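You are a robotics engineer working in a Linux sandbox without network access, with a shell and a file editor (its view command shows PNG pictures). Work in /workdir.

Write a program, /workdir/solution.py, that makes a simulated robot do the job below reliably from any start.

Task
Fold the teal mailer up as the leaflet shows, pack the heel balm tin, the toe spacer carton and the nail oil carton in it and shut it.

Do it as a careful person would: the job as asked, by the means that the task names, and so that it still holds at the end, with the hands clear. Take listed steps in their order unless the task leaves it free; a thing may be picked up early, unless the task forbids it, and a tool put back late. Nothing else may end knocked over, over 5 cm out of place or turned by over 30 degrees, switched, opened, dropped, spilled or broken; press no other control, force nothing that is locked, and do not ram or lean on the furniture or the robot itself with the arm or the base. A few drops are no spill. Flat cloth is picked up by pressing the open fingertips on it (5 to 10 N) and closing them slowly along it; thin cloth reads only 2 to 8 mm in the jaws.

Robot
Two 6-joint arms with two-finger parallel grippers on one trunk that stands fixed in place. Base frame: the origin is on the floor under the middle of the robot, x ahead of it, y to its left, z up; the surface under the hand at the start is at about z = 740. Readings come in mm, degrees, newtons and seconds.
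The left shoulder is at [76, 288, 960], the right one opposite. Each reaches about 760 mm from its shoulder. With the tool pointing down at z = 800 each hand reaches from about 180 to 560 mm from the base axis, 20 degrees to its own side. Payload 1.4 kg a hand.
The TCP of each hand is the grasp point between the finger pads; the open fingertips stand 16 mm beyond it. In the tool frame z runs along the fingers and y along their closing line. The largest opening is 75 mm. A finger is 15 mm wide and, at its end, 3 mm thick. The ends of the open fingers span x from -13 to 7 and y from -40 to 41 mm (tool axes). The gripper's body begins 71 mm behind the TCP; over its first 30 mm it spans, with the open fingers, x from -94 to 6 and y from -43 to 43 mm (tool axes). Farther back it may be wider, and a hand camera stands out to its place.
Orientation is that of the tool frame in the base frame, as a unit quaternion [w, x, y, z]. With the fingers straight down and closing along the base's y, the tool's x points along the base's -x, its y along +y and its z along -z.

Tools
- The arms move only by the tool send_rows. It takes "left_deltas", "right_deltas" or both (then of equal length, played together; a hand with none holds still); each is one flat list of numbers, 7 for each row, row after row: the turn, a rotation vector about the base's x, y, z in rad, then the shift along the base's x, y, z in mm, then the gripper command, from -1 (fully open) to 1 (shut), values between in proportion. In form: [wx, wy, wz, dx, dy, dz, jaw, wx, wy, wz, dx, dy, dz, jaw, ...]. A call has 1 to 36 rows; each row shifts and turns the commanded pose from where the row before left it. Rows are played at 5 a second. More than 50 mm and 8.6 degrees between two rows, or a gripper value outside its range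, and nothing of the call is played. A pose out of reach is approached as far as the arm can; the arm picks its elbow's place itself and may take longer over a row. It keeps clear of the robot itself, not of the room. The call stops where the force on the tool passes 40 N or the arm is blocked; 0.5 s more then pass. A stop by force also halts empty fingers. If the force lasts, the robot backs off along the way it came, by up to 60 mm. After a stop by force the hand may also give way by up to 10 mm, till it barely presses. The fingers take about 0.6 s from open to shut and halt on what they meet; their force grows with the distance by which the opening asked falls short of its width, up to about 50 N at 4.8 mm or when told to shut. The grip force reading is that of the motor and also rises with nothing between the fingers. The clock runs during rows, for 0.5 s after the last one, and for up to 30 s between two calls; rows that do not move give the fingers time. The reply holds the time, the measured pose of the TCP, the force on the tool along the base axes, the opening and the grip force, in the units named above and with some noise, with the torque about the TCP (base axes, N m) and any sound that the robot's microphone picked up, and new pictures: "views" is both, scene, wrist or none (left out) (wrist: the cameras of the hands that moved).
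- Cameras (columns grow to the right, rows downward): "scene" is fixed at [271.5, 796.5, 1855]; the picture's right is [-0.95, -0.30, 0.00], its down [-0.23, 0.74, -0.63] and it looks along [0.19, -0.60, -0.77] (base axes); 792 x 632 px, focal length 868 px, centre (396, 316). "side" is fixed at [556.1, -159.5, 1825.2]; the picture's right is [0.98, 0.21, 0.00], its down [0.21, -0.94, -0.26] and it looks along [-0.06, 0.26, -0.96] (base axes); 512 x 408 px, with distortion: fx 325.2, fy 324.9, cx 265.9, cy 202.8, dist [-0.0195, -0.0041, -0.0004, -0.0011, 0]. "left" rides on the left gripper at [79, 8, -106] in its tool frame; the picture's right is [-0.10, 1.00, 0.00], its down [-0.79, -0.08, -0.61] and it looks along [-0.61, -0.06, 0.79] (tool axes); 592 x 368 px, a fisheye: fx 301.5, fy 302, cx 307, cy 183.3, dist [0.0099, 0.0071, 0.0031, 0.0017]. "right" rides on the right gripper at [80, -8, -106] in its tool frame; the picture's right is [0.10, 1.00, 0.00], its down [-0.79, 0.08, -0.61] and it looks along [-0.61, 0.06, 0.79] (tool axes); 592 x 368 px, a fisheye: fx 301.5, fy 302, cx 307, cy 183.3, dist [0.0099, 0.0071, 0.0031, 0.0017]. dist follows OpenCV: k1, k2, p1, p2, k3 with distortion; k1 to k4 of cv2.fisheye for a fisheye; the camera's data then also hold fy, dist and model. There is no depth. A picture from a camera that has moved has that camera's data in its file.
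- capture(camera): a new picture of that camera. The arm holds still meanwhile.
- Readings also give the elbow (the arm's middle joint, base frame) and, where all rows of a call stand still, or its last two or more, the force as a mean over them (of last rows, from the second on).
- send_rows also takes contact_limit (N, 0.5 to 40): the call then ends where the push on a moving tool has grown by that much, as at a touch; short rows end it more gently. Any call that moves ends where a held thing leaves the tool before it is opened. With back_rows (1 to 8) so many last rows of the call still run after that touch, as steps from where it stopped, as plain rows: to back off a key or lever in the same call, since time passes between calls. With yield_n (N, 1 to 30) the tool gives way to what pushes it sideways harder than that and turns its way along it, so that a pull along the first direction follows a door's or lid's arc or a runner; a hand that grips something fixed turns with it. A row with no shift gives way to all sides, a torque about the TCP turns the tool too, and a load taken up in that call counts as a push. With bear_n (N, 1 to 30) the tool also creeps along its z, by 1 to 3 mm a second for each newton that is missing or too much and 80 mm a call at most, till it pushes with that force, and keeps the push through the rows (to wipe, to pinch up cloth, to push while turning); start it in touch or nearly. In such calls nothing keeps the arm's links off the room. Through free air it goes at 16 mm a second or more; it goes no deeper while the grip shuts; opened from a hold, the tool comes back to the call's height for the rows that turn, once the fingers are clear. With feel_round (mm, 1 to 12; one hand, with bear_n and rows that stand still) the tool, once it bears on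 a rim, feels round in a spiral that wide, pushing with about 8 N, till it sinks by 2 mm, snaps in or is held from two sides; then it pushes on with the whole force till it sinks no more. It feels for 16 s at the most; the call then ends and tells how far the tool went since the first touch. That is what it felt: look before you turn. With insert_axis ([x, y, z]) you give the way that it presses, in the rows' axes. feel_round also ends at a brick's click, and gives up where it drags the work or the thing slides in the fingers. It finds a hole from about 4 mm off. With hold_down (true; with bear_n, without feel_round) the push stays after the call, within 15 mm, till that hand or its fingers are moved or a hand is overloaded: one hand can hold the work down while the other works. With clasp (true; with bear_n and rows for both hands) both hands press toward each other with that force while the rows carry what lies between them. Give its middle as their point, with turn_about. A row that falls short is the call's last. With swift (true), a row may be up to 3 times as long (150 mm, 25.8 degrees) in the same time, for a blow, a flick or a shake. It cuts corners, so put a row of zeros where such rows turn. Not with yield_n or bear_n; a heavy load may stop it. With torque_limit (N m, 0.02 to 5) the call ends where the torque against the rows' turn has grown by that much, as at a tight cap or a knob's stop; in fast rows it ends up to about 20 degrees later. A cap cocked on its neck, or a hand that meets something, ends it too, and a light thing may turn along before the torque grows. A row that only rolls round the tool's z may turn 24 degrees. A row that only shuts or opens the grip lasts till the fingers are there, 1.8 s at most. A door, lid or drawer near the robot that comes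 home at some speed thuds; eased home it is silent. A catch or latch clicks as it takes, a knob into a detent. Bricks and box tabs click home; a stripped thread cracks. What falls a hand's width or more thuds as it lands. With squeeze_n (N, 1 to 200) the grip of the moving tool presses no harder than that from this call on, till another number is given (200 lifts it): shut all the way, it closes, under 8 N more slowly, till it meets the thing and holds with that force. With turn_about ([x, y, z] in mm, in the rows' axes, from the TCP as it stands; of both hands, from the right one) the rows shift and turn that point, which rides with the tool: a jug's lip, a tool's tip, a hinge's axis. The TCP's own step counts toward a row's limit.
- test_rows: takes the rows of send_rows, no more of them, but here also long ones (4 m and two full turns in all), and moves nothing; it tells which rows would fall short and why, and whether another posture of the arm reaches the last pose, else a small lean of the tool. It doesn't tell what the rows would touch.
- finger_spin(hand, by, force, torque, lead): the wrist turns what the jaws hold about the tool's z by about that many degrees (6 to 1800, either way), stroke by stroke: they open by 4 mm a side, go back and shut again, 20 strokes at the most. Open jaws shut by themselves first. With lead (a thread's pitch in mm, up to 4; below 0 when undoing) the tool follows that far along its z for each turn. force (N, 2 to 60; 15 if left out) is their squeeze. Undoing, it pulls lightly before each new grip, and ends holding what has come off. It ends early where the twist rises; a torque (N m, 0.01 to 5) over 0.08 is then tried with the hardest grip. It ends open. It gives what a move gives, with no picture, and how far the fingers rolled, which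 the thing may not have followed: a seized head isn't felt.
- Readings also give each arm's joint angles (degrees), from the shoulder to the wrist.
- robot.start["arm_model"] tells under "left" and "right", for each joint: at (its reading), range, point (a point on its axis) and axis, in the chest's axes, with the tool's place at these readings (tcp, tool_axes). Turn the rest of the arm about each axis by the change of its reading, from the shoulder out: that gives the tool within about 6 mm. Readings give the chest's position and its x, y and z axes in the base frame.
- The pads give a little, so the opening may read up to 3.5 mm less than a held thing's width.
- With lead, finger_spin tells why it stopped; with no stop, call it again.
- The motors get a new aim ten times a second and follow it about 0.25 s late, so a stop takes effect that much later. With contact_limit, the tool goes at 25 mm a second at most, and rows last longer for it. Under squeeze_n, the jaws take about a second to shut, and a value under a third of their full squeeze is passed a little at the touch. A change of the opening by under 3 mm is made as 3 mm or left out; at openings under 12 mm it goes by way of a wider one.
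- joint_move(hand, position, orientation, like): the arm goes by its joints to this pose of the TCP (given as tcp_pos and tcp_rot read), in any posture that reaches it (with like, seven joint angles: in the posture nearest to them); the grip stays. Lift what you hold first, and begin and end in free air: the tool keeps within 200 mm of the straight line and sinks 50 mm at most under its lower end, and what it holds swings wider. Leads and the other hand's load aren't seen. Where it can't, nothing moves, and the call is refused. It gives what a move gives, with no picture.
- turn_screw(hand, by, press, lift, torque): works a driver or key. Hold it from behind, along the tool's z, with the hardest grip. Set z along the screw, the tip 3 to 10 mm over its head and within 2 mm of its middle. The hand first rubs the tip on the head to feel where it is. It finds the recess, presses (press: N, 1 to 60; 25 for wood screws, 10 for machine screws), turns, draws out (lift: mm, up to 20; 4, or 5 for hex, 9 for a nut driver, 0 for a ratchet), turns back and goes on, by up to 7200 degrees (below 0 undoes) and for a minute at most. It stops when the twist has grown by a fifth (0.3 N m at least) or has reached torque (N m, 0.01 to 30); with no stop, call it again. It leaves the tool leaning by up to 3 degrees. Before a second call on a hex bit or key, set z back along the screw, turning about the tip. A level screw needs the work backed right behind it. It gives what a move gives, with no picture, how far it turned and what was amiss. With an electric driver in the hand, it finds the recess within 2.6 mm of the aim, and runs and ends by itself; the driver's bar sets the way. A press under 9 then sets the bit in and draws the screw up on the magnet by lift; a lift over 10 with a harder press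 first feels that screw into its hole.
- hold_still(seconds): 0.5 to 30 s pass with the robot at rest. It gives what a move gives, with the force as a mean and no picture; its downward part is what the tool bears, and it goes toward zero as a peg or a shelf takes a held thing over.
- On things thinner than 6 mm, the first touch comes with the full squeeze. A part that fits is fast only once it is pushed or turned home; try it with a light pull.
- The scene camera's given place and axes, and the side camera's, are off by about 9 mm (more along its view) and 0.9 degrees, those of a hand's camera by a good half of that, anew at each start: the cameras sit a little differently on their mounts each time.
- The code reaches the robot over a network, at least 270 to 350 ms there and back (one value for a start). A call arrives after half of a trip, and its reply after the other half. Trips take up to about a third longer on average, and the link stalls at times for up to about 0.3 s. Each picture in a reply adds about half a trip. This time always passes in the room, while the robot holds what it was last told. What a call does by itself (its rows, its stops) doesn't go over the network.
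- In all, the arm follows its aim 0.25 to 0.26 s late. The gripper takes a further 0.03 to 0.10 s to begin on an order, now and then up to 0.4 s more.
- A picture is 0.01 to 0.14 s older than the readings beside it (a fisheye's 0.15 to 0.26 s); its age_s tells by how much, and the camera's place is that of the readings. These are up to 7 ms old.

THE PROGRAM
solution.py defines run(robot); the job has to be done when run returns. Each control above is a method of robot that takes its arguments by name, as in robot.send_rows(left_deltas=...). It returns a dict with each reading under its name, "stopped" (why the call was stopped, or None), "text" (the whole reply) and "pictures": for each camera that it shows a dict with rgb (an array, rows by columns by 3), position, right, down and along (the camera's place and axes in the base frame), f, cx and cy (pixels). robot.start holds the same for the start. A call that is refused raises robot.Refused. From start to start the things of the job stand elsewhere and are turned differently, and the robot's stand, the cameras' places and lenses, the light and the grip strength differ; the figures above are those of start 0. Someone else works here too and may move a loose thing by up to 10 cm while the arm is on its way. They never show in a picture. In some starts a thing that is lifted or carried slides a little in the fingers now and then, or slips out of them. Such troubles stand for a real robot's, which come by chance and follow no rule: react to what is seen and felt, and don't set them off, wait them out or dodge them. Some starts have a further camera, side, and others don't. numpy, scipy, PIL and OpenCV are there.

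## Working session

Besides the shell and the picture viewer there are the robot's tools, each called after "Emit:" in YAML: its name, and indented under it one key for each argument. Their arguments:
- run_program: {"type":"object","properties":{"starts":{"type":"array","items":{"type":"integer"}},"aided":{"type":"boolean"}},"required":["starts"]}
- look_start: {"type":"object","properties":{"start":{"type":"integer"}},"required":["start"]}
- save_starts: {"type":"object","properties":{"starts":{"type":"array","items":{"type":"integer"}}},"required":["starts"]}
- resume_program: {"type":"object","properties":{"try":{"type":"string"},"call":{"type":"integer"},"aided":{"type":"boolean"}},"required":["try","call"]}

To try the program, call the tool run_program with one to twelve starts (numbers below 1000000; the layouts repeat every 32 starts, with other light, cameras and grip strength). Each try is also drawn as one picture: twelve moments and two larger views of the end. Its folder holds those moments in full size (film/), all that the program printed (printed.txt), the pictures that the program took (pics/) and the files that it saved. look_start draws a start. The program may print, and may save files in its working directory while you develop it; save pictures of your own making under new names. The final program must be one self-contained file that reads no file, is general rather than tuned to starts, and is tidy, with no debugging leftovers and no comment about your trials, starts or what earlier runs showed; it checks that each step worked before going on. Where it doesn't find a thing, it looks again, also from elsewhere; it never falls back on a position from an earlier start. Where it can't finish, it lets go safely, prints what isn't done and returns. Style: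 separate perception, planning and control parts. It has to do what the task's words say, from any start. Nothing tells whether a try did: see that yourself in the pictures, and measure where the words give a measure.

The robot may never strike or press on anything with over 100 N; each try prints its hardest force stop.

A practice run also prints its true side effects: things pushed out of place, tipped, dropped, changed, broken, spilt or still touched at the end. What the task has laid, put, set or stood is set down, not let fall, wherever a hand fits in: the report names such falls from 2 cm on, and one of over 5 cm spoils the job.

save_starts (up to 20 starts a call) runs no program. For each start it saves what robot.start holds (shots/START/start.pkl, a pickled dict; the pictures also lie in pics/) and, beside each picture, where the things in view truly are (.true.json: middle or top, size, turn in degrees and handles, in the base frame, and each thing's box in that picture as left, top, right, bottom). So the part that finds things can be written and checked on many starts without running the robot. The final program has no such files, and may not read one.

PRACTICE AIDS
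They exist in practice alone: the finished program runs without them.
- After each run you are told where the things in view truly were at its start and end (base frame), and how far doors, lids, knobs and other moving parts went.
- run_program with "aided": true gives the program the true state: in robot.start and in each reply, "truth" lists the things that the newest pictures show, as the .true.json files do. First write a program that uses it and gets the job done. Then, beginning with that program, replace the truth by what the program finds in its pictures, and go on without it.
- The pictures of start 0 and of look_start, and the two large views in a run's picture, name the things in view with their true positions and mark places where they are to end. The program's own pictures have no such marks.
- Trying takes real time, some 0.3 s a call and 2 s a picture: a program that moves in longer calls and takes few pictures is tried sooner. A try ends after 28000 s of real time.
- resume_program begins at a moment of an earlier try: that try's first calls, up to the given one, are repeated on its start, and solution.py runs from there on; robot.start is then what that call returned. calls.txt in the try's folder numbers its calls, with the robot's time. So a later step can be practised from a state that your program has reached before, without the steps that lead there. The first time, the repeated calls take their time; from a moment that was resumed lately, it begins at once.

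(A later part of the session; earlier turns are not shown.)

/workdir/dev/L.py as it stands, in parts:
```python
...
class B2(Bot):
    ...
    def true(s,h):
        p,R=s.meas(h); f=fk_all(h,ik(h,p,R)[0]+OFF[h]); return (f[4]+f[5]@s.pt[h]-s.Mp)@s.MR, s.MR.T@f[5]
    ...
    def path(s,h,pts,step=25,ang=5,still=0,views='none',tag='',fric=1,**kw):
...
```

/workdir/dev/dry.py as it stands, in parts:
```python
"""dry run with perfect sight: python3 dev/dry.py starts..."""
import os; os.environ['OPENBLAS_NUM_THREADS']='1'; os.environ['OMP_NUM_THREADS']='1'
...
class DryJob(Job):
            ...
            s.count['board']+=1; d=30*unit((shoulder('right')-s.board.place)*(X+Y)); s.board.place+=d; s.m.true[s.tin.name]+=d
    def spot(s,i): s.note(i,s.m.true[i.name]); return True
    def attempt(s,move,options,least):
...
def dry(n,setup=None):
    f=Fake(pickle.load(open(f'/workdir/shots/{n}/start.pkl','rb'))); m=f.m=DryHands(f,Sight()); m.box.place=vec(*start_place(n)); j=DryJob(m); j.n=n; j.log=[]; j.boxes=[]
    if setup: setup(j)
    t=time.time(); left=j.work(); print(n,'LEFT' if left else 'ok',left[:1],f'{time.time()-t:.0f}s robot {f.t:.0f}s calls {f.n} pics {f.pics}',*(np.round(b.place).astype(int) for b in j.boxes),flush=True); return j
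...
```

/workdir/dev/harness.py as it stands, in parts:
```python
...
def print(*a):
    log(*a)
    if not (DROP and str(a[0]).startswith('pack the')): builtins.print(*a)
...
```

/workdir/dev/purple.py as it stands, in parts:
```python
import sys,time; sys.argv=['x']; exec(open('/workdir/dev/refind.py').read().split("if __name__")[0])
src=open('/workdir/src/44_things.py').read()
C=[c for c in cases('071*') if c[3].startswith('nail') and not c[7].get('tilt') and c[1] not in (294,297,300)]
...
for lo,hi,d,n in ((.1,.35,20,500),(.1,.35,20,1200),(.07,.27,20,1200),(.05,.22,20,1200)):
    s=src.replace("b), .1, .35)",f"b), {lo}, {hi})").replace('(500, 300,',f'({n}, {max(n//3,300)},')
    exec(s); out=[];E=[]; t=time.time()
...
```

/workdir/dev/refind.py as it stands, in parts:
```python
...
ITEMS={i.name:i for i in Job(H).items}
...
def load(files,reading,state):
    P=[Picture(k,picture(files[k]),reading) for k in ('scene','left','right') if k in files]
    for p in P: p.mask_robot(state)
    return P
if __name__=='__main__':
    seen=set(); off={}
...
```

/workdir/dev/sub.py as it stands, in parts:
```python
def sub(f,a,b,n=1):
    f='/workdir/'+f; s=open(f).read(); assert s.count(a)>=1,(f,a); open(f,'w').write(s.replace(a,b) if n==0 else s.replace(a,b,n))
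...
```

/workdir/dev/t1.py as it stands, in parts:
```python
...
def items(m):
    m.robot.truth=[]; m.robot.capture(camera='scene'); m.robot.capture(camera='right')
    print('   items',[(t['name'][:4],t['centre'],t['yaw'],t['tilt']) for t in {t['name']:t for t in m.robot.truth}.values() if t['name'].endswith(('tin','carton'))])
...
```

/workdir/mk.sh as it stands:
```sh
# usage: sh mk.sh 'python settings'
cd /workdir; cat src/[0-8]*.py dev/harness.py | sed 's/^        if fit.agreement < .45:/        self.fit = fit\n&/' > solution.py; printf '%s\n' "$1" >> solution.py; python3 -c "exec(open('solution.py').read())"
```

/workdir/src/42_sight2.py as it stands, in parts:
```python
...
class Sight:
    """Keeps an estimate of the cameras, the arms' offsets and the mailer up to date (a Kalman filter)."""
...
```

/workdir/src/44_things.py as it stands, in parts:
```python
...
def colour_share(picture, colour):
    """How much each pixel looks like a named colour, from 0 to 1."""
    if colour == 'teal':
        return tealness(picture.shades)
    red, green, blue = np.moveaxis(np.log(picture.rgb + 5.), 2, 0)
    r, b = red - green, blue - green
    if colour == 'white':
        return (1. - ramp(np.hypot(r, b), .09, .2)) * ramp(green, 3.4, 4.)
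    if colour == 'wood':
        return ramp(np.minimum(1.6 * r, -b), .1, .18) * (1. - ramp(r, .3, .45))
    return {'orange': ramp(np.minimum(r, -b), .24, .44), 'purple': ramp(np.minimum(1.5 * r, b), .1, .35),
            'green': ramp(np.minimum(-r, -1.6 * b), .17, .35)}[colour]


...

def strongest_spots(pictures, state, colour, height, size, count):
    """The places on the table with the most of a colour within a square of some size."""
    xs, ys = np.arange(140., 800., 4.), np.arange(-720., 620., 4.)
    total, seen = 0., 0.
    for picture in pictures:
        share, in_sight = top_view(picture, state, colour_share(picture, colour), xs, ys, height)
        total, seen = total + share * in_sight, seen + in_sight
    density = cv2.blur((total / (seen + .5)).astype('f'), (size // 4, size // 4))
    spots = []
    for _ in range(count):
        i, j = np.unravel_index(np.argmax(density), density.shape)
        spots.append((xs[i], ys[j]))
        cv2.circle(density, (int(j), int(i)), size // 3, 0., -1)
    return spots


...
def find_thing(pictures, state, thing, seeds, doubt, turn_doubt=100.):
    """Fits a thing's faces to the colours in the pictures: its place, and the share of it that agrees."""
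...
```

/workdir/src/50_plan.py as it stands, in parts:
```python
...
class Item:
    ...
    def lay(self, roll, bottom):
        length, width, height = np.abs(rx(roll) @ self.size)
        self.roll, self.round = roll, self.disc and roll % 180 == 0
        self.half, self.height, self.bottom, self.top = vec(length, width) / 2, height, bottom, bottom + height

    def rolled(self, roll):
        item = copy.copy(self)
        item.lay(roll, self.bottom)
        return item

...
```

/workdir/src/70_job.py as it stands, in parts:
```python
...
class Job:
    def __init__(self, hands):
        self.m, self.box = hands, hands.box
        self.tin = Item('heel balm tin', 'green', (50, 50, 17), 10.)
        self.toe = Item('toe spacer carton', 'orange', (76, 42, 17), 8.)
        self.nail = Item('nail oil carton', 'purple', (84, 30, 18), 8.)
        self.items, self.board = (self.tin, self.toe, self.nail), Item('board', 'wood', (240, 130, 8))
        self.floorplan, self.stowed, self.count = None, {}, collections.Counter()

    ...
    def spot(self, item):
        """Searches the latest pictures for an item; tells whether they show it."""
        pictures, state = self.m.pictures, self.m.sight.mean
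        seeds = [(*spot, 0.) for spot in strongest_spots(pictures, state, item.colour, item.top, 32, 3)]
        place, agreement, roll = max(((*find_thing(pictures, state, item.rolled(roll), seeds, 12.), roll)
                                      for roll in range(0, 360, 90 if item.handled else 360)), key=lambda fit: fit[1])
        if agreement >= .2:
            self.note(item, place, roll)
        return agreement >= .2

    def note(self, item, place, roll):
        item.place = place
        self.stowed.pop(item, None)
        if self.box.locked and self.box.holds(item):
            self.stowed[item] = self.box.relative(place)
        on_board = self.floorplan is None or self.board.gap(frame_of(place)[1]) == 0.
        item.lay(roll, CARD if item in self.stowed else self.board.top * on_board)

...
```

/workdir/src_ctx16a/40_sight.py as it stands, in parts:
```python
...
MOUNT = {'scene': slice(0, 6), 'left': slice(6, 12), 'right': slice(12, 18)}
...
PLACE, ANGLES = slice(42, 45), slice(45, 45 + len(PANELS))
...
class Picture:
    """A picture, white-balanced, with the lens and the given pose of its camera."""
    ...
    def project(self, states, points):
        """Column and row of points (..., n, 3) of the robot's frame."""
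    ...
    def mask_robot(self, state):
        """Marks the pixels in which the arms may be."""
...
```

```bash
cd /workdir && ls shots | wc -l; cat > dev/purple2.py <<'P'
import sys,time; sys.argv=['x']; exec(open('/workdir/dev/refind.py').read().split("if __name__")[0])
src=open('/workdir/src/44_things.py').read(); R={}
state=Sight().mean; state[PLACE]=(450,200,0)
for f in sorted(glob.glob('/workdir/shots/*/start.pkl')):
    st=pickle.load(open(f,'rb')); P=[Picture(c,st['pictures'][c],st) for c in MOUNT]
    for lo,hi in ((.1,.35),(.06,.24)):
        exec(src.replace("b), .1, .35)",f"b), {lo}, {hi})"))
        for p in P: p.mask_robot(state)
        item=ITEMS['nail oil carton']; item.lay(0,8); res=[]
        for k in range(2):
            seeds=[(*q,0.) for q in strongest_spots(P,state,item.colour,item.top,32,3)]
            F=[find_thing(P,state,item.rolled(r),seeds,20.) for r in ((0,),(0,90,180,270))[k]]; p,q=max(F,key=lambda f:f[1]); res.append(q)
            for pic in P:
                px=pic.project(state,np.array([[*p[:2],760.]]))[0]; cv2.circle(pic.hidden,(int(px[0]),int(px[1])),70,1.,-1)
        R.setdefault(lo,[]).append(res)
for k,v in R.items(): v=np.array(v); print(k,'true',np.sort(v[:,0])[:6].round(2),'false',np.sort(v[:,1])[-6:].round(2))
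P
timeout 570 python3 dev/purple2.py
```

```text
32
0.1 true [0.07 0.12 0.12 0.12 0.15 0.16] false [0.05 0.05 0.06 0.1  0.17 0.28]
0.06 true [0.09 0.14 0.16 0.18 0.21 0.22] false [0.04 0.04 0.05 0.06 0.07 0.2 ]
```

```bash
cd /workdir && python3 - <<'P'
import sys; sys.path.insert(0,'dev')
from sub import *
sub('src/44_things.py',"b), .1, .35)","b), .06, .24)")
sub('src/70_job.py',"item.rolled(roll), seeds, 12.)","item.rolled(roll), seeds, 20.)")
sub('dev/dry.py',"s.note(i,s.m.true[i.name])","s.note(i,s.m.true[i.name],0)")
P
cat dev/drypack.py | cut -c1-250; grep -n "Item(\|Block(" dev/top.py dev/lay.py 2>/dev/null | cut -c1-200
```

```text
import sys; args=sys.argv[1:]; sys.argv=['x']
exec(open('/workdir/dev/dry.py').read())
G={'front':90,'back':90}; G.update({f+k:90 for f in('left','right') for k in(' front ear',' back ear',' outer',' top',' inner')})
def setup(j):
    j.survey(); j.box.place=vec(380,70,0); j.box.lock(G); j.box['lid']=5; st=[s for s in j.steps() if s[0].startswith('pack')]; j.steps=lambda:st
    def attempt(move,options,least):
        c,room=tune(j.m,move,options)
        if move is pack: print(f"{c['item'].name[:3]} {why(j.m,move,c,1)} f{c['facing']} l{c['lean']:.0f} |",end=' ')
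        if room>=least: move(j.m,**c)
        elif move is pack: raise KeyboardInterrupt
        return room>=least
    j.attempt=attempt
for n in args:
    try: dry(int(n),setup)
    except KeyboardInterrupt: print(n,'FAIL')
```

```bash
cd /workdir && grep -rn "Block(" dev/*.py | grep -v "^dev/L.py\|^dev/e[0-9]" | cut -c1-200; sed -i 's/^G={/Block=lambda place,half,top: type("B",(),dict(place=np.array(place,float)))\nG={/' dev/drypack.py; (timeout 560 python3 dev/drypack.py $(seq 0 15) > /tmp/a.txt 2>&1 &  timeout 560 python3 dev/drypack.py $(seq 16 31) > /tmp/b.txt 2>&1; wait); cat /tmp/a.txt /tmp/b.txt | sed 's/@[0-9]*\/[0-9]*//g; s/ robot.*//; s/ f180//g; s/ l[0-9]*//g' | cut -c1-120
```

```text
dev/off.py:9:    t=layout(n)['toe spacer carton']; return Block((*t['centre'][:2],t['yaw']+90),(120,65),26)
hee Rbox=5 | toe Rbox=4 | nai Rbox=8 | 0 ok [] 9s
hee Rbox=5 | toe Rbox=4 | nai Rblk=7 | 1 ok [] 8s
hee Rbox=5 | toe Rbox=4 | nai Rblk=-0 | 2 ok [] 9s
hee Rbox=5 | toe Rbox=4 | nai Rblk=8 | 3 ok [] 8s
hee Rbox=5 | toe Rbox=4 | nai Rblk=2 | 4 ok [] 9s
hee Rbox=5 | toe Rbox=4 | nai Rblk=7 | 5 ok [] 8s
hee Rbox=5 | toe Rbox=4 | nai Rik=1 | 6 ok [] 9s
hee Rbox=5 | toe Rbox=4 | nai Rblk=-1 | 7 ok [] 8s
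hee Rbox=5 | toe Rbox=4 | nai Rblk=8 | 8 ok [] 9s
hee Rbox=5 | toe Rbox=6 | nai Rblk=7 | 9 ok [] 9s
hee Rbox=6 | toe Rbox=4 | nai Rblk=-1 | 10 ok [] 8s
hee Rbox=5 | toe Rbox=4 | nai Rblk=7 | 11 ok [] 8s
hee Rbox=5 | toe Rbox=4 | nai Rblk=8 | 12 ok [] 9s
hee Rbox=5 | toe Rbox=4 | nai Rblk=7 | 13 ok [] 8s
hee Rbox=5 | toe Rbox=-3 | nai Rtrunk=3 | 14 ok [] 9s
hee Rbox=5 | toe Rbox=4 | nai Rblk=1 | 15 ok [] 9s
hee Rbox=5 | toe Rbox=4 | nai Rblk=7 | 16 ok [] 9s
hee Rbox=5 | toe Rbox=4 | nai Rblk=7 | 17 ok [] 9s
hee Rbox=5 | toe Rbox=4 | nai Rblk=7 | 18 ok [] 9s
hee Rbox=5 | toe Rbox=4 | nai Rbox=8 | 19 ok [] 8s
hee Rbox=5 | toe Rbox=5 | nai Rtrunk=-5 | 20 ok [] 9s
hee Rbox=5 | toe Rbox=3 | nai Rblk=8 | 21 ok [] 9s
hee Rbox=4 | toe Rbox=4 | nai Rblk=7 | 22 ok [] 10s
hee Rbox=5 | toe Rbox=4 | nai Rblk=7 | 23 ok [] 10s
hee Rbox=5 | toe Rbox=4 | nai Rblk=-0 | 24 ok [] 9s
hee Rbox=5 | toe Rbox=3 | nai Rblk=7 | 25 ok [] 8s
hee Rtrunk=-0 | toe Rbox=4 | nai Rblk=-1 | 26 ok [] 8s
hee Rbox=5 | toe Rbox=4 | nai Rblk=7 | 27 ok [] 8s
hee Rbox=5 | toe Rbox=5 | nai Rblk=-1 | 28 ok [] 8s
hee Rbox=5 | toe Rbox=4 | nai Rblk=7 | 29 ok [] 8s
hee Rbox=5 | toe Rbox=4 | nai Rblk=7 | 30 ok [] 9s
hee Rbox=5 | toe Rbox=4 | nai Rblk=7 | 31 ok [] 9s
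```

```bash
cd /workdir && sh mk.sh "DROP=1; MAXTRY=16"
```

```text
(no output)
```

Emit:
run_program:
  starts: [130,131,132,133,134,135,136,137,138,139]
  aided: true

```text
start 130: the program ran to its end; ended at 1027 s after 455 calls; force stops 0; side effects: nail oil carton was let fall 5 cm into its place; picture: runs/077_start130/film.png
truly, at the start (base frame, mm): teal mailer middle [306.0, 136.0, 741.0], turned -75.0 degrees; heel balm tin middle [518.0, -147.0, 756.0], turned 95.0 degrees; teal mailer inside top [310.0, 137.0, 743.0], turned -75.0 degrees; toe spacer carton middle [438.0, -162.0, 756.0], turned 101.0 degrees; nail oil carton middle [364.0, -176.0, 757.0], turned 106.0 degrees; order board middle [441.0, -161.0, 744.0], turned 100.0 degrees; teal mailer right inner wall middle [361.0, -61.0, 741.0], turned to 0.0 degrees (shut 90.0, open 0.0); teal mailer right wall top middle [352.0, -28.0, 741.0], turned to 0.0 degrees (shut 90.0, open 0.0); teal mailer front wall middle [217.0, 111.0, 741.0], turned to 0.0 degrees (shut 90.0, open 0.0); teal mailer back wall middle [396.0, 160.0, 741.0], turned to -0.0 degrees (shut 90.0, open 0.0); teal mailer right outer wall middle [342.0, 5.0, 741.0], turned to 0.0 degrees (shut 90.0, open 0.0); teal mailer right front ear middle [252.0, -12.0, 741.0], turned to -0.0 degrees (shut 90.0, open 0.0); teal mailer left outer wall middle [271.0, 266.0, 741.0], turned to 0.0 degrees (shut 90.0, open 0.0); teal mailer right back ear middle [429.0, 37.0, 741.0], turned to 0.0 degrees (shut 90.0, open 0.0); teal mailer left front ear middle [184.0, 234.0, 741.0], turned to -0.0 degrees (shut 90.0, open 0.0); teal mailer left back ear middle [361.0, 283.0, 741.0], turned to 0.0 degrees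 (shut 90.0, open 0.0)
truly, at the end (base frame, mm): teal mailer middle [378.0, 89.0, 741.0], turned -85.0 degrees; heel balm tin middle [378.0, 144.0, 752.0], turned 163.0 degrees; toe spacer carton middle [374.0, 36.0, 751.0], turned -175.0 degrees; nail oil carton middle [382.0, 84.0, 752.0], turned -175.0 degrees; teal mailer left wall top middle [369.0, 189.0, 805.0], turned to 88.0 degrees (shut 90.0, open 0.0); teal mailer left outer wall middle [369.0, 192.0, 773.0], turned to 89.6 degrees (shut 90.0, open 0.0); teal mailer left front ear middle [335.0, 185.0, 772.0], turned to 89.5 degrees (shut 90.0, open 0.0); teal mailer left lid wing middle [370.0, 180.0, 779.0], turned to 91.1 degrees (shut 90.0, open 0.0); teal mailer left inner wall middle [369.0, 185.0, 774.0], turned to 91.4 degrees (shut 90.0, open 0.0); teal mailer left back ear middle [402.0, 192.0, 771.0], turned to 89.6 degrees (shut 90.0, open 0.0); order board middle [441.0, -161.0, 744.0], turned 100.0 degrees; teal mailer lid middle [378.0, 89.0, 802.0], turned to 91.1 degrees (shut 90.0, open 0.0); teal mailer front wall middle [316.0, 83.0, 773.0], turned to 89.2 degrees (shut 90.0, open 0.0); teal mailer tuck flap middle [319.0, 83.0, 772.0], turned to 88.6 degrees (shut 90.0, open 0.0); teal mailer back wall middle [439.0, 94.0, 773.0], turned to 91.2 degrees (shut 90.0, open 0.0); teal mailer right wall top middle [387.0, -11.0, 805.0], turned to 84.5 degrees (shut 90.0, open 0.0)
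truly, parts that move: teal mailer right inner wall turns from 90 (shut) to 0 (open) degrees: 0 at the start, 0 to 111 on the way, 94.8 at the end; teal mailer right wall top turns from 90 (shut) to 0 (open) degrees: 0 at the start, 0 to 96.5 on the way, 84.5 at the end; teal mailer front wall turns from 90 (shut) to 0 (open) degrees: 0 at the start, 0 to 144.4 on the way, 89.2 at the end; teal mailer back wall turns from 90 (shut) to 0 (open) degrees: -0 at the start, -0.1 to 160.4 on the way, 91.2 at the end; teal mailer right outer wall turns from 90 (shut) to 0 (open) degrees: 0 at the start, 0 to 90.4 on the way, 89.6 at the end; teal mailer right front ear turns from 90 (shut) to 0 (open) degrees: -0 at the start, -13.5 to 170.7 on the way, 89.5 at the end; teal mailer left outer wall turns from 90 (shut) to 0 (open) degrees: 0 at the start, 0 to 90.4 on the way, 89.6 at the end; teal mailer right back ear turns from 90 (shut) to 0 (open) degrees: 0 at the start, -67.1 to 152.2 on the way, 89.5 at the end
UNDONE []
wall 02:20:21 02:52:59 calls 455 time 1025.3 real 1958

start 131: the program ran to its end; ended at 1035 s after 457 calls; force stops 0; side effects: pc oil was dropped, not set down; nail oil carton was let fall 8 cm into its place; picture: runs/077_start131/film.png
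truly, at the start (base frame, mm): teal mailer middle [405.0, 256.0, 741.0], turned -127.0 degrees; heel balm tin middle [262.0, -85.0, 756.0], turned -100.0 degrees; teal mailer inside top [409.0, 253.0, 743.0], turned -127.0 degrees; toe spacer carton middle [342.0, -93.0, 756.0], turned -95.0 degrees; nail oil carton middle [417.0, -100.0, 757.0], turned -90.0 degrees; order board middle [339.0, -93.0, 744.0], turned -95.0 degrees; teal mailer right outer wall middle [325.0, 147.0, 741.0], turned to 0.0 degrees (shut 90.0, open 0.0); teal mailer right front ear middle [256.0, 208.0, 741.0], turned to -0.0 degrees (shut 90.0, open 0.0); teal mailer right wall top middle [304.0, 119.0, 741.0], turned to 0.0 degrees (shut 90.0, open 0.0); teal mailer front wall middle [331.0, 311.0, 741.0], turned to 0.0 degrees (shut 90.0, open 0.0); teal mailer right back ear middle [403.0, 99.0, 741.0], turned to 0.0 degrees (shut 90.0, open 0.0); teal mailer right inner wall middle [284.0, 92.0, 741.0], turned to 0.0 degrees (shut 90.0, open 0.0); teal mailer back wall middle [480.0, 200.0, 741.0], turned to -0.0 degrees (shut 90.0, open 0.0); teal mailer right lid wing middle [485.0, 53.0, 741.0], turned to 0.0 degrees (shut 90.0, open 0.0); teal mailer left outer wall middle [486.0, 364.0, 741.0], turned to 0.0 degrees (shut 90.0, open 0.0); teal mailer left front ear middle [408.0, 413.0, 741.0], turned to -0.0 degrees (shut 90.0, open 0.0)
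truly, at the end (base frame, mm): teal mailer middle [421.0, 105.0, 741.0], turned -86.0 degrees; heel balm tin middle [416.0, 156.0, 752.0], turned 158.0 degrees; toe spacer carton middle [430.0, 46.0, 751.0], turned -176.0 degrees; nail oil carton middle [424.0, 94.0, 752.0], turned -177.0 degrees; teal mailer left wall top middle [414.0, 205.0, 805.0], turned to 80.7 degrees (shut 90.0, open 0.0); teal mailer left front ear middle [380.0, 203.0, 772.0], turned to 89.5 degrees (shut 90.0, open 0.0); teal mailer left outer wall middle [414.0, 209.0, 773.0], turned to 89.6 degrees (shut 90.0, open 0.0); teal mailer left lid wing middle [415.0, 197.0, 779.0], turned to 90.9 degrees (shut 90.0, open 0.0); teal mailer left inner wall middle [414.0, 202.0, 775.0], turned to 98.6 degrees (shut 90.0, open 0.0); teal mailer left back ear middle [447.0, 208.0, 771.0], turned to 89.6 degrees (shut 90.0, open 0.0); teal mailer lid middle [421.0, 106.0, 802.0], turned to 91.0 degrees (shut 90.0, open 0.0); teal mailer front wall middle [359.0, 101.0, 773.0], turned to 89.2 degrees (shut 90.0, open 0.0); teal mailer tuck flap middle [362.0, 101.0, 772.0], turned to 88.6 degrees (shut 90.0, open 0.0); order board middle [339.0, -93.0, 744.0], turned -95.0 degrees; teal mailer back wall middle [481.0, 110.0, 773.0], turned to 91.2 degrees (shut 90.0, open 0.0); teal mailer right wall top middle [428.0, 6.0, 805.0], turned to 84.4 degrees (shut 90.0, open 0.0)
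truly, parts that move: teal mailer right outer wall turns from 90 (shut) to 0 (open) degrees: 0 at the start, 0 to 90.4 on the way, 89.6 at the end; teal mailer right front ear turns from 90 (shut) to 0 (open) degrees: -0 at the start, -15 to 171.1 on the way, 89.5 at the end; teal mailer right wall top turns from 90 (shut) to 0 (open) degrees: 0 at the start, 0 to 97.9 on the way, 84.4 at the end; teal mailer front wall turns from 90 (shut) to 0 (open) degrees: 0 at the start, 0 to 145 on the way, 89.2 at the end; teal mailer right back ear turns from 90 (shut) to 0 (open) degrees: 0 at the start, -55.8 to 157.1 on the way, 89.5 at the end; teal mailer right inner wall turns from 90 (shut) to 0 (open) degrees: 0 at the start, 0 to 110.5 on the way, 95 at the end; teal mailer back wall turns from 90 (shut) to 0 (open) degrees: -0 at the start, -0 to 156.8 on the way, 91.2 at the end; teal mailer right lid wing turns from 90 (shut) to 0 (open) degrees: 0 at the start, 0 to 168.1 on the way, 89.1 at the end
UNDONE []
wall 02:20:23 02:53:21 calls 457 time 1033.1 real 1978

start 132: the program ran to its end; ended at 1007 s after 448 calls; force stops 0; side effects: pc balm was dropped, not set down; pc spacers was dropped, not set down; heel balm tin was let fall 8 cm into its place; toe spacer carton was let fall 11 cm into its place; picture: runs/077_start132/film.png
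truly, at the start (base frame, mm): teal mailer middle [448.0, 195.0, 741.0], turned -105.0 degrees; heel balm tin middle [447.0, -228.0, 756.0], turned -54.0 degrees; teal mailer inside top [452.0, 194.0, 743.0], turned -105.0 degrees; toe spacer carton middle [507.0, -174.0, 756.0], turned -49.0 degrees; nail oil carton middle [564.0, -125.0, 757.0], turned -44.0 degrees; teal mailer front wall middle [359.0, 220.0, 741.0], turned to 0.0 degrees (shut 90.0, open 0.0); teal mailer right front ear middle [326.0, 96.0, 741.0], turned to -0.0 degrees (shut 90.0, open 0.0); teal mailer right outer wall middle [413.0, 65.0, 741.0], turned to 0.0 degrees (shut 90.0, open 0.0); order board middle [505.0, -176.0, 744.0], turned -49.0 degrees; teal mailer left front ear middle [393.0, 342.0, 741.0], turned to -0.0 degrees (shut 90.0, open 0.0); teal mailer right wall top middle [403.0, 31.0, 741.0], turned to 0.0 degrees (shut 90.0, open 0.0); teal mailer right inner wall middle [394.0, -2.0, 741.0], turned to 0.0 degrees (shut 90.0, open 0.0); teal mailer left outer wall middle [484.0, 325.0, 741.0], turned to 0.0 degrees (shut 90.0, open 0.0); teal mailer back wall middle [538.0, 170.0, 741.0], turned to -0.0 degrees (shut 90.0, open 0.0); teal mailer right back ear middle [503.0, 48.0, 741.0], turned to 0.0 degrees (shut 90.0, open 0.0); teal mailer left wall top middle [493.0, 359.0, 741.0], turned to 0.0 degrees (shut 90.0, open 0.0)
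truly, at the end (base frame, mm): teal mailer middle [374.0, 42.0, 741.0], turned -89.0 degrees; heel balm tin middle [371.0, 98.0, 752.0], turned -116.0 degrees; teal mailer inside top [378.0, 42.0, 743.0], turned -89.0 degrees; toe spacer carton middle [387.0, -9.0, 751.0], turned 1.0 degrees; nail oil carton middle [387.0, 44.0, 752.0], turned -179.0 degrees; teal mailer left wall top middle [372.0, 142.0, 805.0], turned to 86.9 degrees (shut 90.0, open 0.0); teal mailer left outer wall middle [372.0, 146.0, 773.0], turned to 89.6 degrees (shut 90.0, open 0.0); teal mailer left front ear middle [337.0, 142.0, 772.0], turned to 89.5 degrees (shut 90.0, open 0.0); teal mailer left lid wing middle [373.0, 134.0, 779.0], turned to 91.1 degrees (shut 90.0, open 0.0); teal mailer left inner wall middle [372.0, 139.0, 774.0], turned to 92.5 degrees (shut 90.0, open 0.0); teal mailer left back ear middle [405.0, 143.0, 771.0], turned to 89.6 degrees (shut 90.0, open 0.0); teal mailer lid middle [375.0, 42.0, 802.0], turned to 91.2 degrees (shut 90.0, open 0.0); teal mailer front wall middle [313.0, 41.0, 773.0], turned to 89.3 degrees (shut 90.0, open 0.0); teal mailer tuck flap middle [316.0, 41.0, 772.0], turned to 88.4 degrees (shut 90.0, open 0.0); teal mailer right wall top middle [377.0, -58.0, 805.0], turned to 85.8 degrees (shut 90.0, open 0.0); teal mailer back wall middle [435.0, 44.0, 773.0], turned to 91.0 degrees (shut 90.0, open 0.0)
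truly, parts that move: teal mailer front wall turns from 90 (shut) to 0 (open) degrees: 0 at the start, 0 to 144.5 on the way, 89.3 at the end; teal mailer right front ear turns from 90 (shut) to 0 (open) degrees: -0 at the start, -13.8 to 169.8 on the way, 89.5 at the end; teal mailer right outer wall turns from 90 (shut) to 0 (open) degrees: 0 at the start, 0 to 90.4 on the way, 89.6 at the end; teal mailer left front ear turns from 90 (shut) to 0 (open) degrees: -0 at the start, -13.8 to 166.3 on the way, 89.5 at the end; teal mailer right wall top turns from 90 (shut) to 0 (open) degrees: 0 at the start, 0 to 88.6 on the way, 85.8 at the end; teal mailer right inner wall turns from 90 (shut) to 0 (open) degrees: 0 at the start, 0 to 111.4 on the way, 93.5 at the end; teal mailer left outer wall turns from 90 (shut) to 0 (open) degrees: 0 at the start, -0.1 to 90.4 on the way, 89.6 at the end; teal mailer back wall turns from 90 (shut) to 0 (open) degrees: -0 at the start, -0.4 to 157.4 on the way, 91 at the end
UNDONE []
wall 02:19:50 02:52:19 calls 448 time 1005.3 real 1949

start 133: the program ran to its end; ended at 957 s after 433 calls; force stops 0; side effects: nail oil carton was let fall 3 cm into its place; picture: runs/077_start133/film.png
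truly, at the start (base frame, mm): teal mailer middle [393.0, 211.0, 741.0], turned -78.0 degrees; heel balm tin middle [478.0, -283.0, 756.0], turned 33.0 degrees; teal mailer inside top [397.0, 212.0, 743.0], turned -78.0 degrees; toe spacer carton middle [428.0, -219.0, 756.0], turned 38.0 degrees; nail oil carton middle [382.0, -160.0, 757.0], turned 43.0 degrees; order board middle [430.0, -221.0, 744.0], turned 38.0 degrees; teal mailer right front ear middle [331.0, 67.0, 741.0], turned to -0.0 degrees (shut 90.0, open 0.0); teal mailer front wall middle [302.0, 191.0, 741.0], turned to 0.0 degrees (shut 90.0, open 0.0); teal mailer right outer wall middle [422.0, 80.0, 741.0], turned to 0.0 degrees (shut 90.0, open 0.0); teal mailer right wall top middle [429.0, 45.0, 741.0], turned to 0.0 degrees (shut 90.0, open 0.0); teal mailer right inner wall middle [437.0, 12.0, 741.0], turned to 0.0 degrees (shut 90.0, open 0.0); teal mailer right back ear middle [510.0, 107.0, 741.0], turned to 0.0 degrees (shut 90.0, open 0.0); teal mailer back wall middle [484.0, 231.0, 741.0], turned to -0.0 degrees (shut 90.0, open 0.0); teal mailer left front ear middle [276.0, 316.0, 741.0], turned to -0.0 degrees (shut 90.0, open 0.0); teal mailer left outer wall middle [363.0, 343.0, 741.0], turned to 0.0 degrees (shut 90.0, open 0.0); teal mailer left wall top middle [356.0, 377.0, 741.0], turned to 0.0 degrees (shut 90.0, open 0.0)
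truly, at the end (base frame, mm): teal mailer middle [372.0, 130.0, 741.0], turned -88.0 degrees; heel balm tin middle [369.0, 183.0, 752.0], turned 61.0 degrees; teal mailer inside top [376.0, 130.0, 743.0], turned -88.0 degrees; toe spacer carton middle [381.0, 67.0, 751.0], turned 6.0 degrees; nail oil carton middle [383.0, 125.0, 752.0], turned 2.0 degrees; teal mailer left wall top middle [369.0, 230.0, 805.0], turned to 89.6 degrees (shut 90.0, open 0.0); teal mailer left front ear middle [335.0, 229.0, 772.0], turned to 89.5 degrees (shut 90.0, open 0.0); teal mailer left outer wall middle [369.0, 234.0, 773.0], turned to 89.6 degrees (shut 90.0, open 0.0); teal mailer left lid wing middle [370.0, 222.0, 779.0], turned to 90.8 degrees (shut 90.0, open 0.0); teal mailer left inner wall middle [369.0, 227.0, 774.0], turned to 89.8 degrees (shut 90.0, open 0.0); teal mailer left back ear middle [403.0, 231.0, 771.0], turned to 89.6 degrees (shut 90.0, open 0.0); teal mailer lid middle [373.0, 130.0, 802.0], turned to 91.1 degrees (shut 90.0, open 0.0); order board middle [433.0, -225.0, 744.0], turned 38.0 degrees; teal mailer front wall middle [310.0, 128.0, 773.0], turned to 89.2 degrees (shut 90.0, open 0.0); teal mailer tuck flap middle [314.0, 128.0, 772.0], turned to 88.5 degrees (shut 90.0, open 0.0); teal mailer back wall middle [433.0, 132.0, 773.0], turned to 91.1 degrees (shut 90.0, open 0.0)
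truly, parts that move: teal mailer right front ear turns from 90 (shut) to 0 (open) degrees: -0 at the start, -13.2 to 169.1 on the way, 89.5 at the end; teal mailer front wall turns from 90 (shut) to 0 (open) degrees: 0 at the start, 0 to 144.2 on the way, 89.2 at the end; teal mailer right outer wall turns from 90 (shut) to 0 (open) degrees: 0 at the start, 0 to 90.4 on the way, 89.6 at the end; teal mailer right wall top turns from 90 (shut) to 0 (open) degrees: 0 at the start, 0 to 93.9 on the way, 86 at the end; teal mailer right inner wall turns from 90 (shut) to 0 (open) degrees: 0 at the start, 0 to 109.9 on the way, 93.4 at the end; teal mailer right back ear turns from 90 (shut) to 0 (open) degrees: 0 at the start, -60.7 to 155.9 on the way, 89.5 at the end; teal mailer back wall turns from 90 (shut) to 0 (open) degrees: -0 at the start, -0.1 to 158.5 on the way, 91.1 at the end; teal mailer left front ear turns from 90 (shut) to 0 (open) degrees: -0 at the start, -13.2 to 168.4 on the way, 89.5 at the end
UNDONE []
wall 02:19:51 02:50:27 calls 433 time 955.7 real 1836

start 134: the program ran to its end; ended at 1157 s after 510 calls; force stops 1, the hardest at 91 N; side effects: none; picture: runs/077_start134/film.png
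truly, at the start (base frame, mm): teal mailer middle [470.0, 353.0, 741.0], turned -74.0 degrees; heel balm tin middle [423.0, -137.0, 756.0], turned -63.0 degrees; teal mailer inside top [474.0, 354.0, 743.0], turned -74.0 degrees; toe spacer carton middle [492.0, -94.0, 756.0], turned -58.0 degrees; nail oil carton middle [556.0, -55.0, 757.0], turned -53.0 degrees; teal mailer front wall middle [381.0, 328.0, 741.0], turned to 0.0 degrees (shut 90.0, open 0.0); teal mailer right front ear middle [416.0, 206.0, 741.0], turned to -0.0 degrees (shut 90.0, open 0.0); teal mailer left front ear middle [347.0, 451.0, 741.0], turned to -0.0 degrees (shut 90.0, open 0.0); teal mailer right outer wall middle [507.0, 223.0, 741.0], turned to 0.0 degrees (shut 90.0, open 0.0); teal mailer right wall top middle [516.0, 190.0, 741.0], turned to 0.0 degrees (shut 90.0, open 0.0); teal mailer left outer wall middle [433.0, 483.0, 741.0], turned to 0.0 degrees (shut 90.0, open 0.0); teal mailer right inner wall middle [526.0, 157.0, 741.0], turned to 0.0 degrees (shut 90.0, open 0.0); teal mailer left wall top middle [424.0, 517.0, 741.0], turned to 0.0 degrees (shut 90.0, open 0.0); teal mailer back wall middle [560.0, 379.0, 741.0], turned to -0.0 degrees (shut 90.0, open 0.0); teal mailer right back ear middle [593.0, 256.0, 741.0], turned to 0.0 degrees (shut 90.0, open 0.0); teal mailer left inner wall middle [414.0, 550.0, 741.0], turned to 0.0 degrees (shut 90.0, open 0.0)
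truly, at the end (base frame, mm): teal mailer middle [366.0, 78.0, 741.0], turned -85.0 degrees; heel balm tin middle [395.0, 131.0, 752.0], turned -81.0 degrees; teal mailer inside top [370.0, 79.0, 743.0], turned -85.0 degrees; toe spacer carton middle [393.0, 17.0, 751.0], turned -174.0 degrees; nail oil carton middle [365.0, 62.0, 752.0], turned -170.0 degrees; teal mailer left wall top middle [356.0, 178.0, 805.0], turned to 83.6 degrees (shut 90.0, open 0.0); teal mailer left outer wall middle [356.0, 181.0, 773.0], turned to 89.6 degrees (shut 90.0, open 0.0); teal mailer left lid wing middle [357.0, 170.0, 779.0], turned to 90.7 degrees (shut 90.0, open 0.0); teal mailer left front ear middle [322.0, 175.0, 772.0], turned to 89.5 degrees (shut 90.0, open 0.0); teal mailer left inner wall middle [357.0, 174.0, 774.0], turned to 95.7 degrees (shut 90.0, open 0.0); teal mailer left back ear middle [390.0, 181.0, 771.0], turned to 89.6 degrees (shut 90.0, open 0.0); teal mailer lid middle [366.0, 78.0, 802.0], turned to 91.0 degrees (shut 90.0, open 0.0); teal mailer front wall middle [304.0, 72.0, 773.0], turned to 89.2 degrees (shut 90.0, open 0.0); teal mailer tuck flap middle [307.0, 73.0, 772.0], turned to 88.6 degrees (shut 90.0, open 0.0); teal mailer back wall middle [426.0, 84.0, 773.0], turned to 91.2 degrees (shut 90.0, open 0.0); teal mailer right wall top middle [375.0, -22.0, 805.0], turned to 84.3 degrees (shut 90.0, open 0.0)
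truly, parts that move: teal mailer front wall turns from 90 (shut) to 0 (open) degrees: 0 at the start, 0 to 144.4 on the way, 89.2 at the end; teal mailer right front ear turns from 90 (shut) to 0 (open) degrees: -0 at the start, -13.6 to 169 on the way, 89.5 at the end; teal mailer left front ear turns from 90 (shut) to 0 (open) degrees: -0 at the start, -13.6 to 167.1 on the way, 89.5 at the end; teal mailer right outer wall turns from 90 (shut) to 0 (open) degrees: 0 at the start, 0 to 90.3 on the way, 89.6 at the end; teal mailer right wall top turns from 90 (shut) to 0 (open) degrees: 0 at the start, 0 to 96.8 on the way, 84.3 at the end; teal mailer left outer wall turns from 90 (shut) to 0 (open) degrees: 0 at the start, 0 to 90.3 on the way, 89.6 at the end; teal mailer right inner wall turns from 90 (shut) to 0 (open) degrees: 0 at the start, 0 to 110.1 on the way, 95 at the end; teal mailer left wall top turns from 90 (shut) to 0 (open) degrees: 0 at the start, 0 to 98.2 on the way, 83.6 at the end
UNDONE []
wall 02:19:51 02:54:36 calls 510 time 1155.2 real 2085

start 135: the program ran to its end; ended at 965 s after 418 calls; force stops 0; side effects: pc spacers was dropped, not set down; pc oil was dropped, not set down; toe spacer carton was let fall 10 cm into its place; nail oil carton was let fall 9 cm into its place; picture: runs/077_start135/film.png
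truly, at the start (base frame, mm): teal mailer middle [374.0, 121.0, 741.0], turned -104.0 degrees; heel balm tin middle [421.0, -224.0, 756.0], turned -153.0 degrees; teal mailer inside top [378.0, 120.0, 743.0], turned -104.0 degrees; toe spacer carton middle [464.0, -293.0, 756.0], turned -148.0 degrees; nail oil carton middle [504.0, -356.0, 757.0], turned -143.0 degrees; teal mailer right front ear middle [255.0, 19.0, 741.0], turned to -0.0 degrees (shut 90.0, open 0.0); teal mailer front wall middle [284.0, 143.0, 741.0], turned to 0.0 degrees (shut 90.0, open 0.0); teal mailer right outer wall middle [342.0, -10.0, 741.0], turned to 0.0 degrees (shut 90.0, open 0.0); teal mailer right wall top middle [334.0, -44.0, 741.0], turned to 0.0 degrees (shut 90.0, open 0.0); teal mailer right inner wall middle [326.0, -77.0, 741.0], turned to 0.0 degrees (shut 90.0, open 0.0); teal mailer right back ear middle [433.0, -24.0, 741.0], turned to 0.0 degrees (shut 90.0, open 0.0); teal mailer back wall middle [465.0, 99.0, 741.0], turned to -0.0 degrees (shut 90.0, open 0.0); teal mailer left front ear middle [315.0, 267.0, 741.0], turned to -0.0 degrees (shut 90.0, open 0.0); teal mailer left outer wall middle [406.0, 252.0, 741.0], turned to 0.0 degrees (shut 90.0, open 0.0); teal mailer left wall top middle [414.0, 286.0, 741.0], turned to 0.0 degrees (shut 90.0, open 0.0); teal mailer left back ear middle [493.0, 223.0, 741.0], turned to 0.0 degrees (shut 90.0, open 0.0)
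truly, at the end (base frame, mm): teal mailer middle [384.0, 93.0, 741.0], turned -85.0 degrees; heel balm tin middle [379.0, 142.0, 752.0], turned -140.0 degrees; teal mailer inside top [388.0, 93.0, 743.0], turned -85.0 degrees; toe spacer carton middle [399.0, 50.0, 751.0], turned 178.0 degrees; nail oil carton middle [386.0, 95.0, 752.0], turned -175.0 degrees; teal mailer left wall top middle [375.0, 193.0, 805.0], turned to 85.1 degrees (shut 90.0, open 0.0); teal mailer left outer wall middle [375.0, 196.0, 773.0], turned to 89.6 degrees (shut 90.0, open 0.0); teal mailer left front ear middle [341.0, 190.0, 772.0], turned to 89.5 degrees (shut 90.0, open 0.0); teal mailer left lid wing middle [376.0, 184.0, 779.0], turned to 91.0 degrees (shut 90.0, open 0.0); teal mailer left inner wall middle [375.0, 189.0, 774.0], turned to 94.3 degrees (shut 90.0, open 0.0); teal mailer left back ear middle [408.0, 196.0, 771.0], turned to 89.6 degrees (shut 90.0, open 0.0); order board middle [463.0, -290.0, 744.0], turned -148.0 degrees; teal mailer lid middle [384.0, 93.0, 802.0], turned to 91.1 degrees (shut 90.0, open 0.0); teal mailer front wall middle [322.0, 88.0, 773.0], turned to 89.3 degrees (shut 90.0, open 0.0); teal mailer tuck flap middle [325.0, 88.0, 772.0], turned to 88.5 degrees (shut 90.0, open 0.0); teal mailer back wall middle [444.0, 98.0, 773.0], turned to 91.1 degrees (shut 90.0, open 0.0)
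truly, parts that move: teal mailer right front ear turns from 90 (shut) to 0 (open) degrees: -0 at the start, -13.4 to 168.4 on the way, 89.5 at the end; teal mailer front wall turns from 90 (shut) to 0 (open) degrees: 0 at the start, 0 to 144.5 on the way, 89.3 at the end; teal mailer right outer wall turns from 90 (shut) to 0 (open) degrees: 0 at the start, 0 to 90.4 on the way, 89.6 at the end; teal mailer right wall top turns from 90 (shut) to 0 (open) degrees: 0 at the start, 0 to 95.8 on the way, 85.2 at the end; teal mailer right inner wall turns from 90 (shut) to 0 (open) degrees: 0 at the start, 0 to 110.2 on the way, 94.1 at the end; teal mailer right back ear turns from 90 (shut) to 0 (open) degrees: 0 at the start, -63.3 to 157.6 on the way, 89.5 at the end; teal mailer back wall turns from 90 (shut) to 0 (open) degrees: -0 at the start, -0.2 to 159.3 on the way, 91.1 at the end; teal mailer left front ear turns from 90 (shut) to 0 (open) degrees: -0 at the start, -13.4 to 162.2 on the way, 89.5 at the end
UNDONE []
wall 02:20:23 02:50:34 calls 418 time 962.9 real 1811

start 136: the program ran to its end; ended at 942 s after 428 calls; force stops 0; side effects: pc spacers was dropped, not set down; pc balm was dropped, not set down; heel balm tin was let fall 9 cm into its place; toe spacer carton was let fall 15 cm into its place; picture: runs/077_start136/film.png
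truly, at the start (base frame, mm): teal mailer middle [355.0, 279.0, 741.0], turned -89.0 degrees; heel balm tin middle [345.0, -125.0, 756.0], turned -76.0 degrees; teal mailer inside top [359.0, 279.0, 743.0], turned -89.0 degrees; toe spacer carton middle [421.0, -98.0, 756.0], turned -70.0 degrees; nail oil carton middle [492.0, -73.0, 757.0], turned -65.0 degrees; teal mailer front wall middle [262.0, 278.0, 741.0], turned to 0.0 degrees (shut 90.0, open 0.0); teal mailer right front ear middle [264.0, 150.0, 741.0], turned to 0.0 degrees (shut 90.0, open 0.0); teal mailer right outer wall middle [356.0, 144.0, 741.0], turned to 0.0 degrees (shut 90.0, open 0.0); teal mailer back wall middle [448.0, 280.0, 741.0], turned to -0.0 degrees (shut 90.0, open 0.0); teal mailer right wall top middle [356.0, 109.0, 741.0], turned to 0.0 degrees (shut 90.0, open 0.0); teal mailer left front ear middle [262.0, 405.0, 741.0], turned to 0.0 degrees (shut 90.0, open 0.0); teal mailer left outer wall middle [353.0, 414.0, 741.0], turned to 0.0 degrees (shut 90.0, open 0.0); teal mailer right back ear middle [448.0, 152.0, 741.0], turned to 0.0 degrees (shut 90.0, open 0.0); teal mailer right inner wall middle [357.0, 74.0, 741.0], turned to 0.0 degrees (shut 90.0, open 0.0); teal mailer left wall top middle [353.0, 448.0, 741.0], turned to 0.0 degrees (shut 90.0, open 0.0); teal mailer left back ear middle [445.0, 407.0, 741.0], turned to 0.0 degrees (shut 90.0, open 0.0)
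truly, at the end (base frame, mm): teal mailer middle [377.0, 111.0, 741.0], turned -84.0 degrees; heel balm tin middle [366.0, 165.0, 752.0], turned -134.0 degrees; teal mailer inside top [381.0, 112.0, 743.0], turned -84.0 degrees; toe spacer carton middle [382.0, 65.0, 751.0], turned -177.0 degrees; nail oil carton middle [379.0, 111.0, 752.0], turned -171.0 degrees; teal mailer left wall top middle [368.0, 211.0, 805.0], turned to 81.0 degrees (shut 90.0, open 0.0); teal mailer left outer wall middle [367.0, 214.0, 773.0], turned to 89.6 degrees (shut 90.0, open 0.0); teal mailer left front ear middle [333.0, 208.0, 772.0], turned to 89.5 degrees (shut 90.0, open 0.0); teal mailer left lid wing middle [369.0, 202.0, 779.0], turned to 91.5 degrees (shut 90.0, open 0.0); teal mailer left inner wall middle [368.0, 207.0, 775.0], turned to 98.3 degrees (shut 90.0, open 0.0); teal mailer left back ear middle [401.0, 214.0, 771.0], turned to 89.6 degrees (shut 90.0, open 0.0); teal mailer lid middle [378.0, 111.0, 802.0], turned to 91.0 degrees (shut 90.0, open 0.0); teal mailer front wall middle [316.0, 105.0, 773.0], turned to 89.2 degrees (shut 90.0, open 0.0); teal mailer tuck flap middle [319.0, 106.0, 772.0], turned to 88.6 degrees (shut 90.0, open 0.0); teal mailer back wall middle [438.0, 117.0, 773.0], turned to 91.2 degrees (shut 90.0, open 0.0); order board middle [419.0, -99.0, 744.0], turned -70.0 degrees
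truly, parts that move: teal mailer front wall turns from 90 (shut) to 0 (open) degrees: 0 at the start, 0 to 144.4 on the way, 89.2 at the end; teal mailer right front ear turns from 90 (shut) to 0 (open) degrees: 0 at the start, -13.6 to 170.4 on the way, 89.5 at the end; teal mailer right outer wall turns from 90 (shut) to 0 (open) degrees: 0 at the start, 0 to 90.4 on the way, 89.6 at the end; teal mailer back wall turns from 90 (shut) to 0 (open) degrees: -0 at the start, -0.4 to 159 on the way, 91.2 at the end; teal mailer right wall top turns from 90 (shut) to 0 (open) degrees: 0 at the start, 0 to 97.7 on the way, 87.1 at the end; teal mailer left front ear turns from 90 (shut) to 0 (open) degrees: 0 at the start, -13.6 to 165.9 on the way, 89.5 at the end; teal mailer left outer wall turns from 90 (shut) to 0 (open) degrees: 0 at the start, 0 to 90.4 on the way, 89.6 at the end; teal mailer right back ear turns from 90 (shut) to 0 (open) degrees: 0 at the start, -62.2 to 155.5 on the way, 89.6 at the end
UNDONE []
wall 02:20:45 02:50:45 calls 428 time 940.4 real 1800

start 137: the program ran to its end; ended at 1002 s after 442 calls; force stops 0; side effects: none; picture: runs/077_start137/film.png
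truly, at the start (base frame, mm): teal mailer middle [471.0, 69.0, 741.0], turned -57.0 degrees; heel balm tin middle [597.0, -354.0, 756.0], turned 59.0 degrees; teal mailer inside top [475.0, 71.0, 743.0], turned -57.0 degrees; toe spacer carton middle [524.0, -320.0, 756.0], turned 65.0 degrees; nail oil carton middle [456.0, -287.0, 757.0], turned 70.0 degrees; order board middle [526.0, -321.0, 744.0], turned 65.0 degrees; teal mailer left front ear middle [325.0, 125.0, 741.0], turned to -0.0 degrees (shut 90.0, open 0.0); teal mailer front wall middle [394.0, 18.0, 741.0], turned to 0.0 degrees (shut 90.0, open 0.0); teal mailer left outer wall middle [398.0, 181.0, 741.0], turned to 0.0 degrees (shut 90.0, open 0.0); teal mailer left wall top middle [378.0, 211.0, 741.0], turned to 0.0 degrees (shut 90.0, open 0.0); teal mailer right front ear middle [465.0, -88.0, 741.0], turned to -0.0 degrees (shut 90.0, open 0.0); teal mailer left inner wall middle [360.0, 239.0, 741.0], turned to 0.0 degrees (shut 90.0, open 0.0); teal mailer right inner wall middle [583.0, -102.0, 741.0], turned to 0.0 degrees (shut 90.0, open 0.0); teal mailer left back ear middle [478.0, 225.0, 741.0], turned to 0.0 degrees (shut 90.0, open 0.0); teal mailer right wall top middle [565.0, -74.0, 741.0], turned to 0.0 degrees (shut 90.0, open 0.0); teal mailer back wall middle [549.0, 120.0, 741.0], turned to -0.0 degrees (shut 90.0, open 0.0)
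truly, at the end (base frame, mm): teal mailer middle [382.0, 108.0, 741.0], turned -84.0 degrees; heel balm tin middle [372.0, 154.0, 752.0], turned 46.0 degrees; teal mailer inside top [386.0, 109.0, 743.0], turned -84.0 degrees; toe spacer carton middle [397.0, 44.0, 751.0], turned 9.0 degrees; nail oil carton middle [390.0, 94.0, 752.0], turned 6.0 degrees; teal mailer left wall top middle [371.0, 208.0, 805.0], turned to 82.0 degrees (shut 90.0, open 0.0); teal mailer left outer wall middle [370.0, 211.0, 773.0], turned to 89.6 degrees (shut 90.0, open 0.0); teal mailer left front ear middle [337.0, 204.0, 772.0], turned to 89.5 degrees (shut 90.0, open 0.0); teal mailer left lid wing middle [372.0, 200.0, 779.0], turned to 89.1 degrees (shut 90.0, open 0.0); teal mailer left inner wall middle [371.0, 204.0, 774.0], turned to 97.3 degrees (shut 90.0, open 0.0); teal mailer left back ear middle [404.0, 212.0, 771.0], turned to 89.6 degrees (shut 90.0, open 0.0); order board middle [526.0, -321.0, 744.0], turned 65.0 degrees; teal mailer lid middle [382.0, 108.0, 802.0], turned to 91.0 degrees (shut 90.0, open 0.0); teal mailer front wall middle [320.0, 102.0, 773.0], turned to 89.2 degrees (shut 90.0, open 0.0); teal mailer tuck flap middle [323.0, 102.0, 772.0], turned to 88.6 degrees (shut 90.0, open 0.0); teal mailer back wall middle [442.0, 115.0, 773.0], turned to 91.2 degrees (shut 90.0, open 0.0)
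truly, parts that move: teal mailer left front ear turns from 90 (shut) to 0 (open) degrees: -0 at the start, -14.1 to 167 on the way, 89.5 at the end; teal mailer front wall turns from 90 (shut) to 0 (open) degrees: 0 at the start, 0 to 144.8 on the way, 89.2 at the end; teal mailer left outer wall turns from 90 (shut) to 0 (open) degrees: 0 at the start, 0 to 90.4 on the way, 89.6 at the end; teal mailer left wall top turns from 90 (shut) to 0 (open) degrees: 0 at the start, 0 to 98.5 on the way, 82 at the end; teal mailer right front ear turns from 90 (shut) to 0 (open) degrees: -0 at the start, -14.1 to 165.4 on the way, 89.5 at the end; teal mailer left inner wall turns from 90 (shut) to 0 (open) degrees: 0 at the start, 0 to 106.7 on the way, 97.3 at the end; teal mailer right inner wall turns from 90 (shut) to 0 (open) degrees: 0 at the start, 0 to 110.2 on the way, 93.7 at the end; teal mailer left back ear turns from 90 (shut) to 0 (open) degrees: 0 at the start, -57.7 to 160.7 on the way, 89.6 at the end
UNDONE []
wall 02:20:46 02:52:47 calls 442 time 999.9 real 1921

start 138: the program ran to its end; ended at 1014 s after 460 calls; force stops 0; side effects: none; picture: runs/077_start138/film.png
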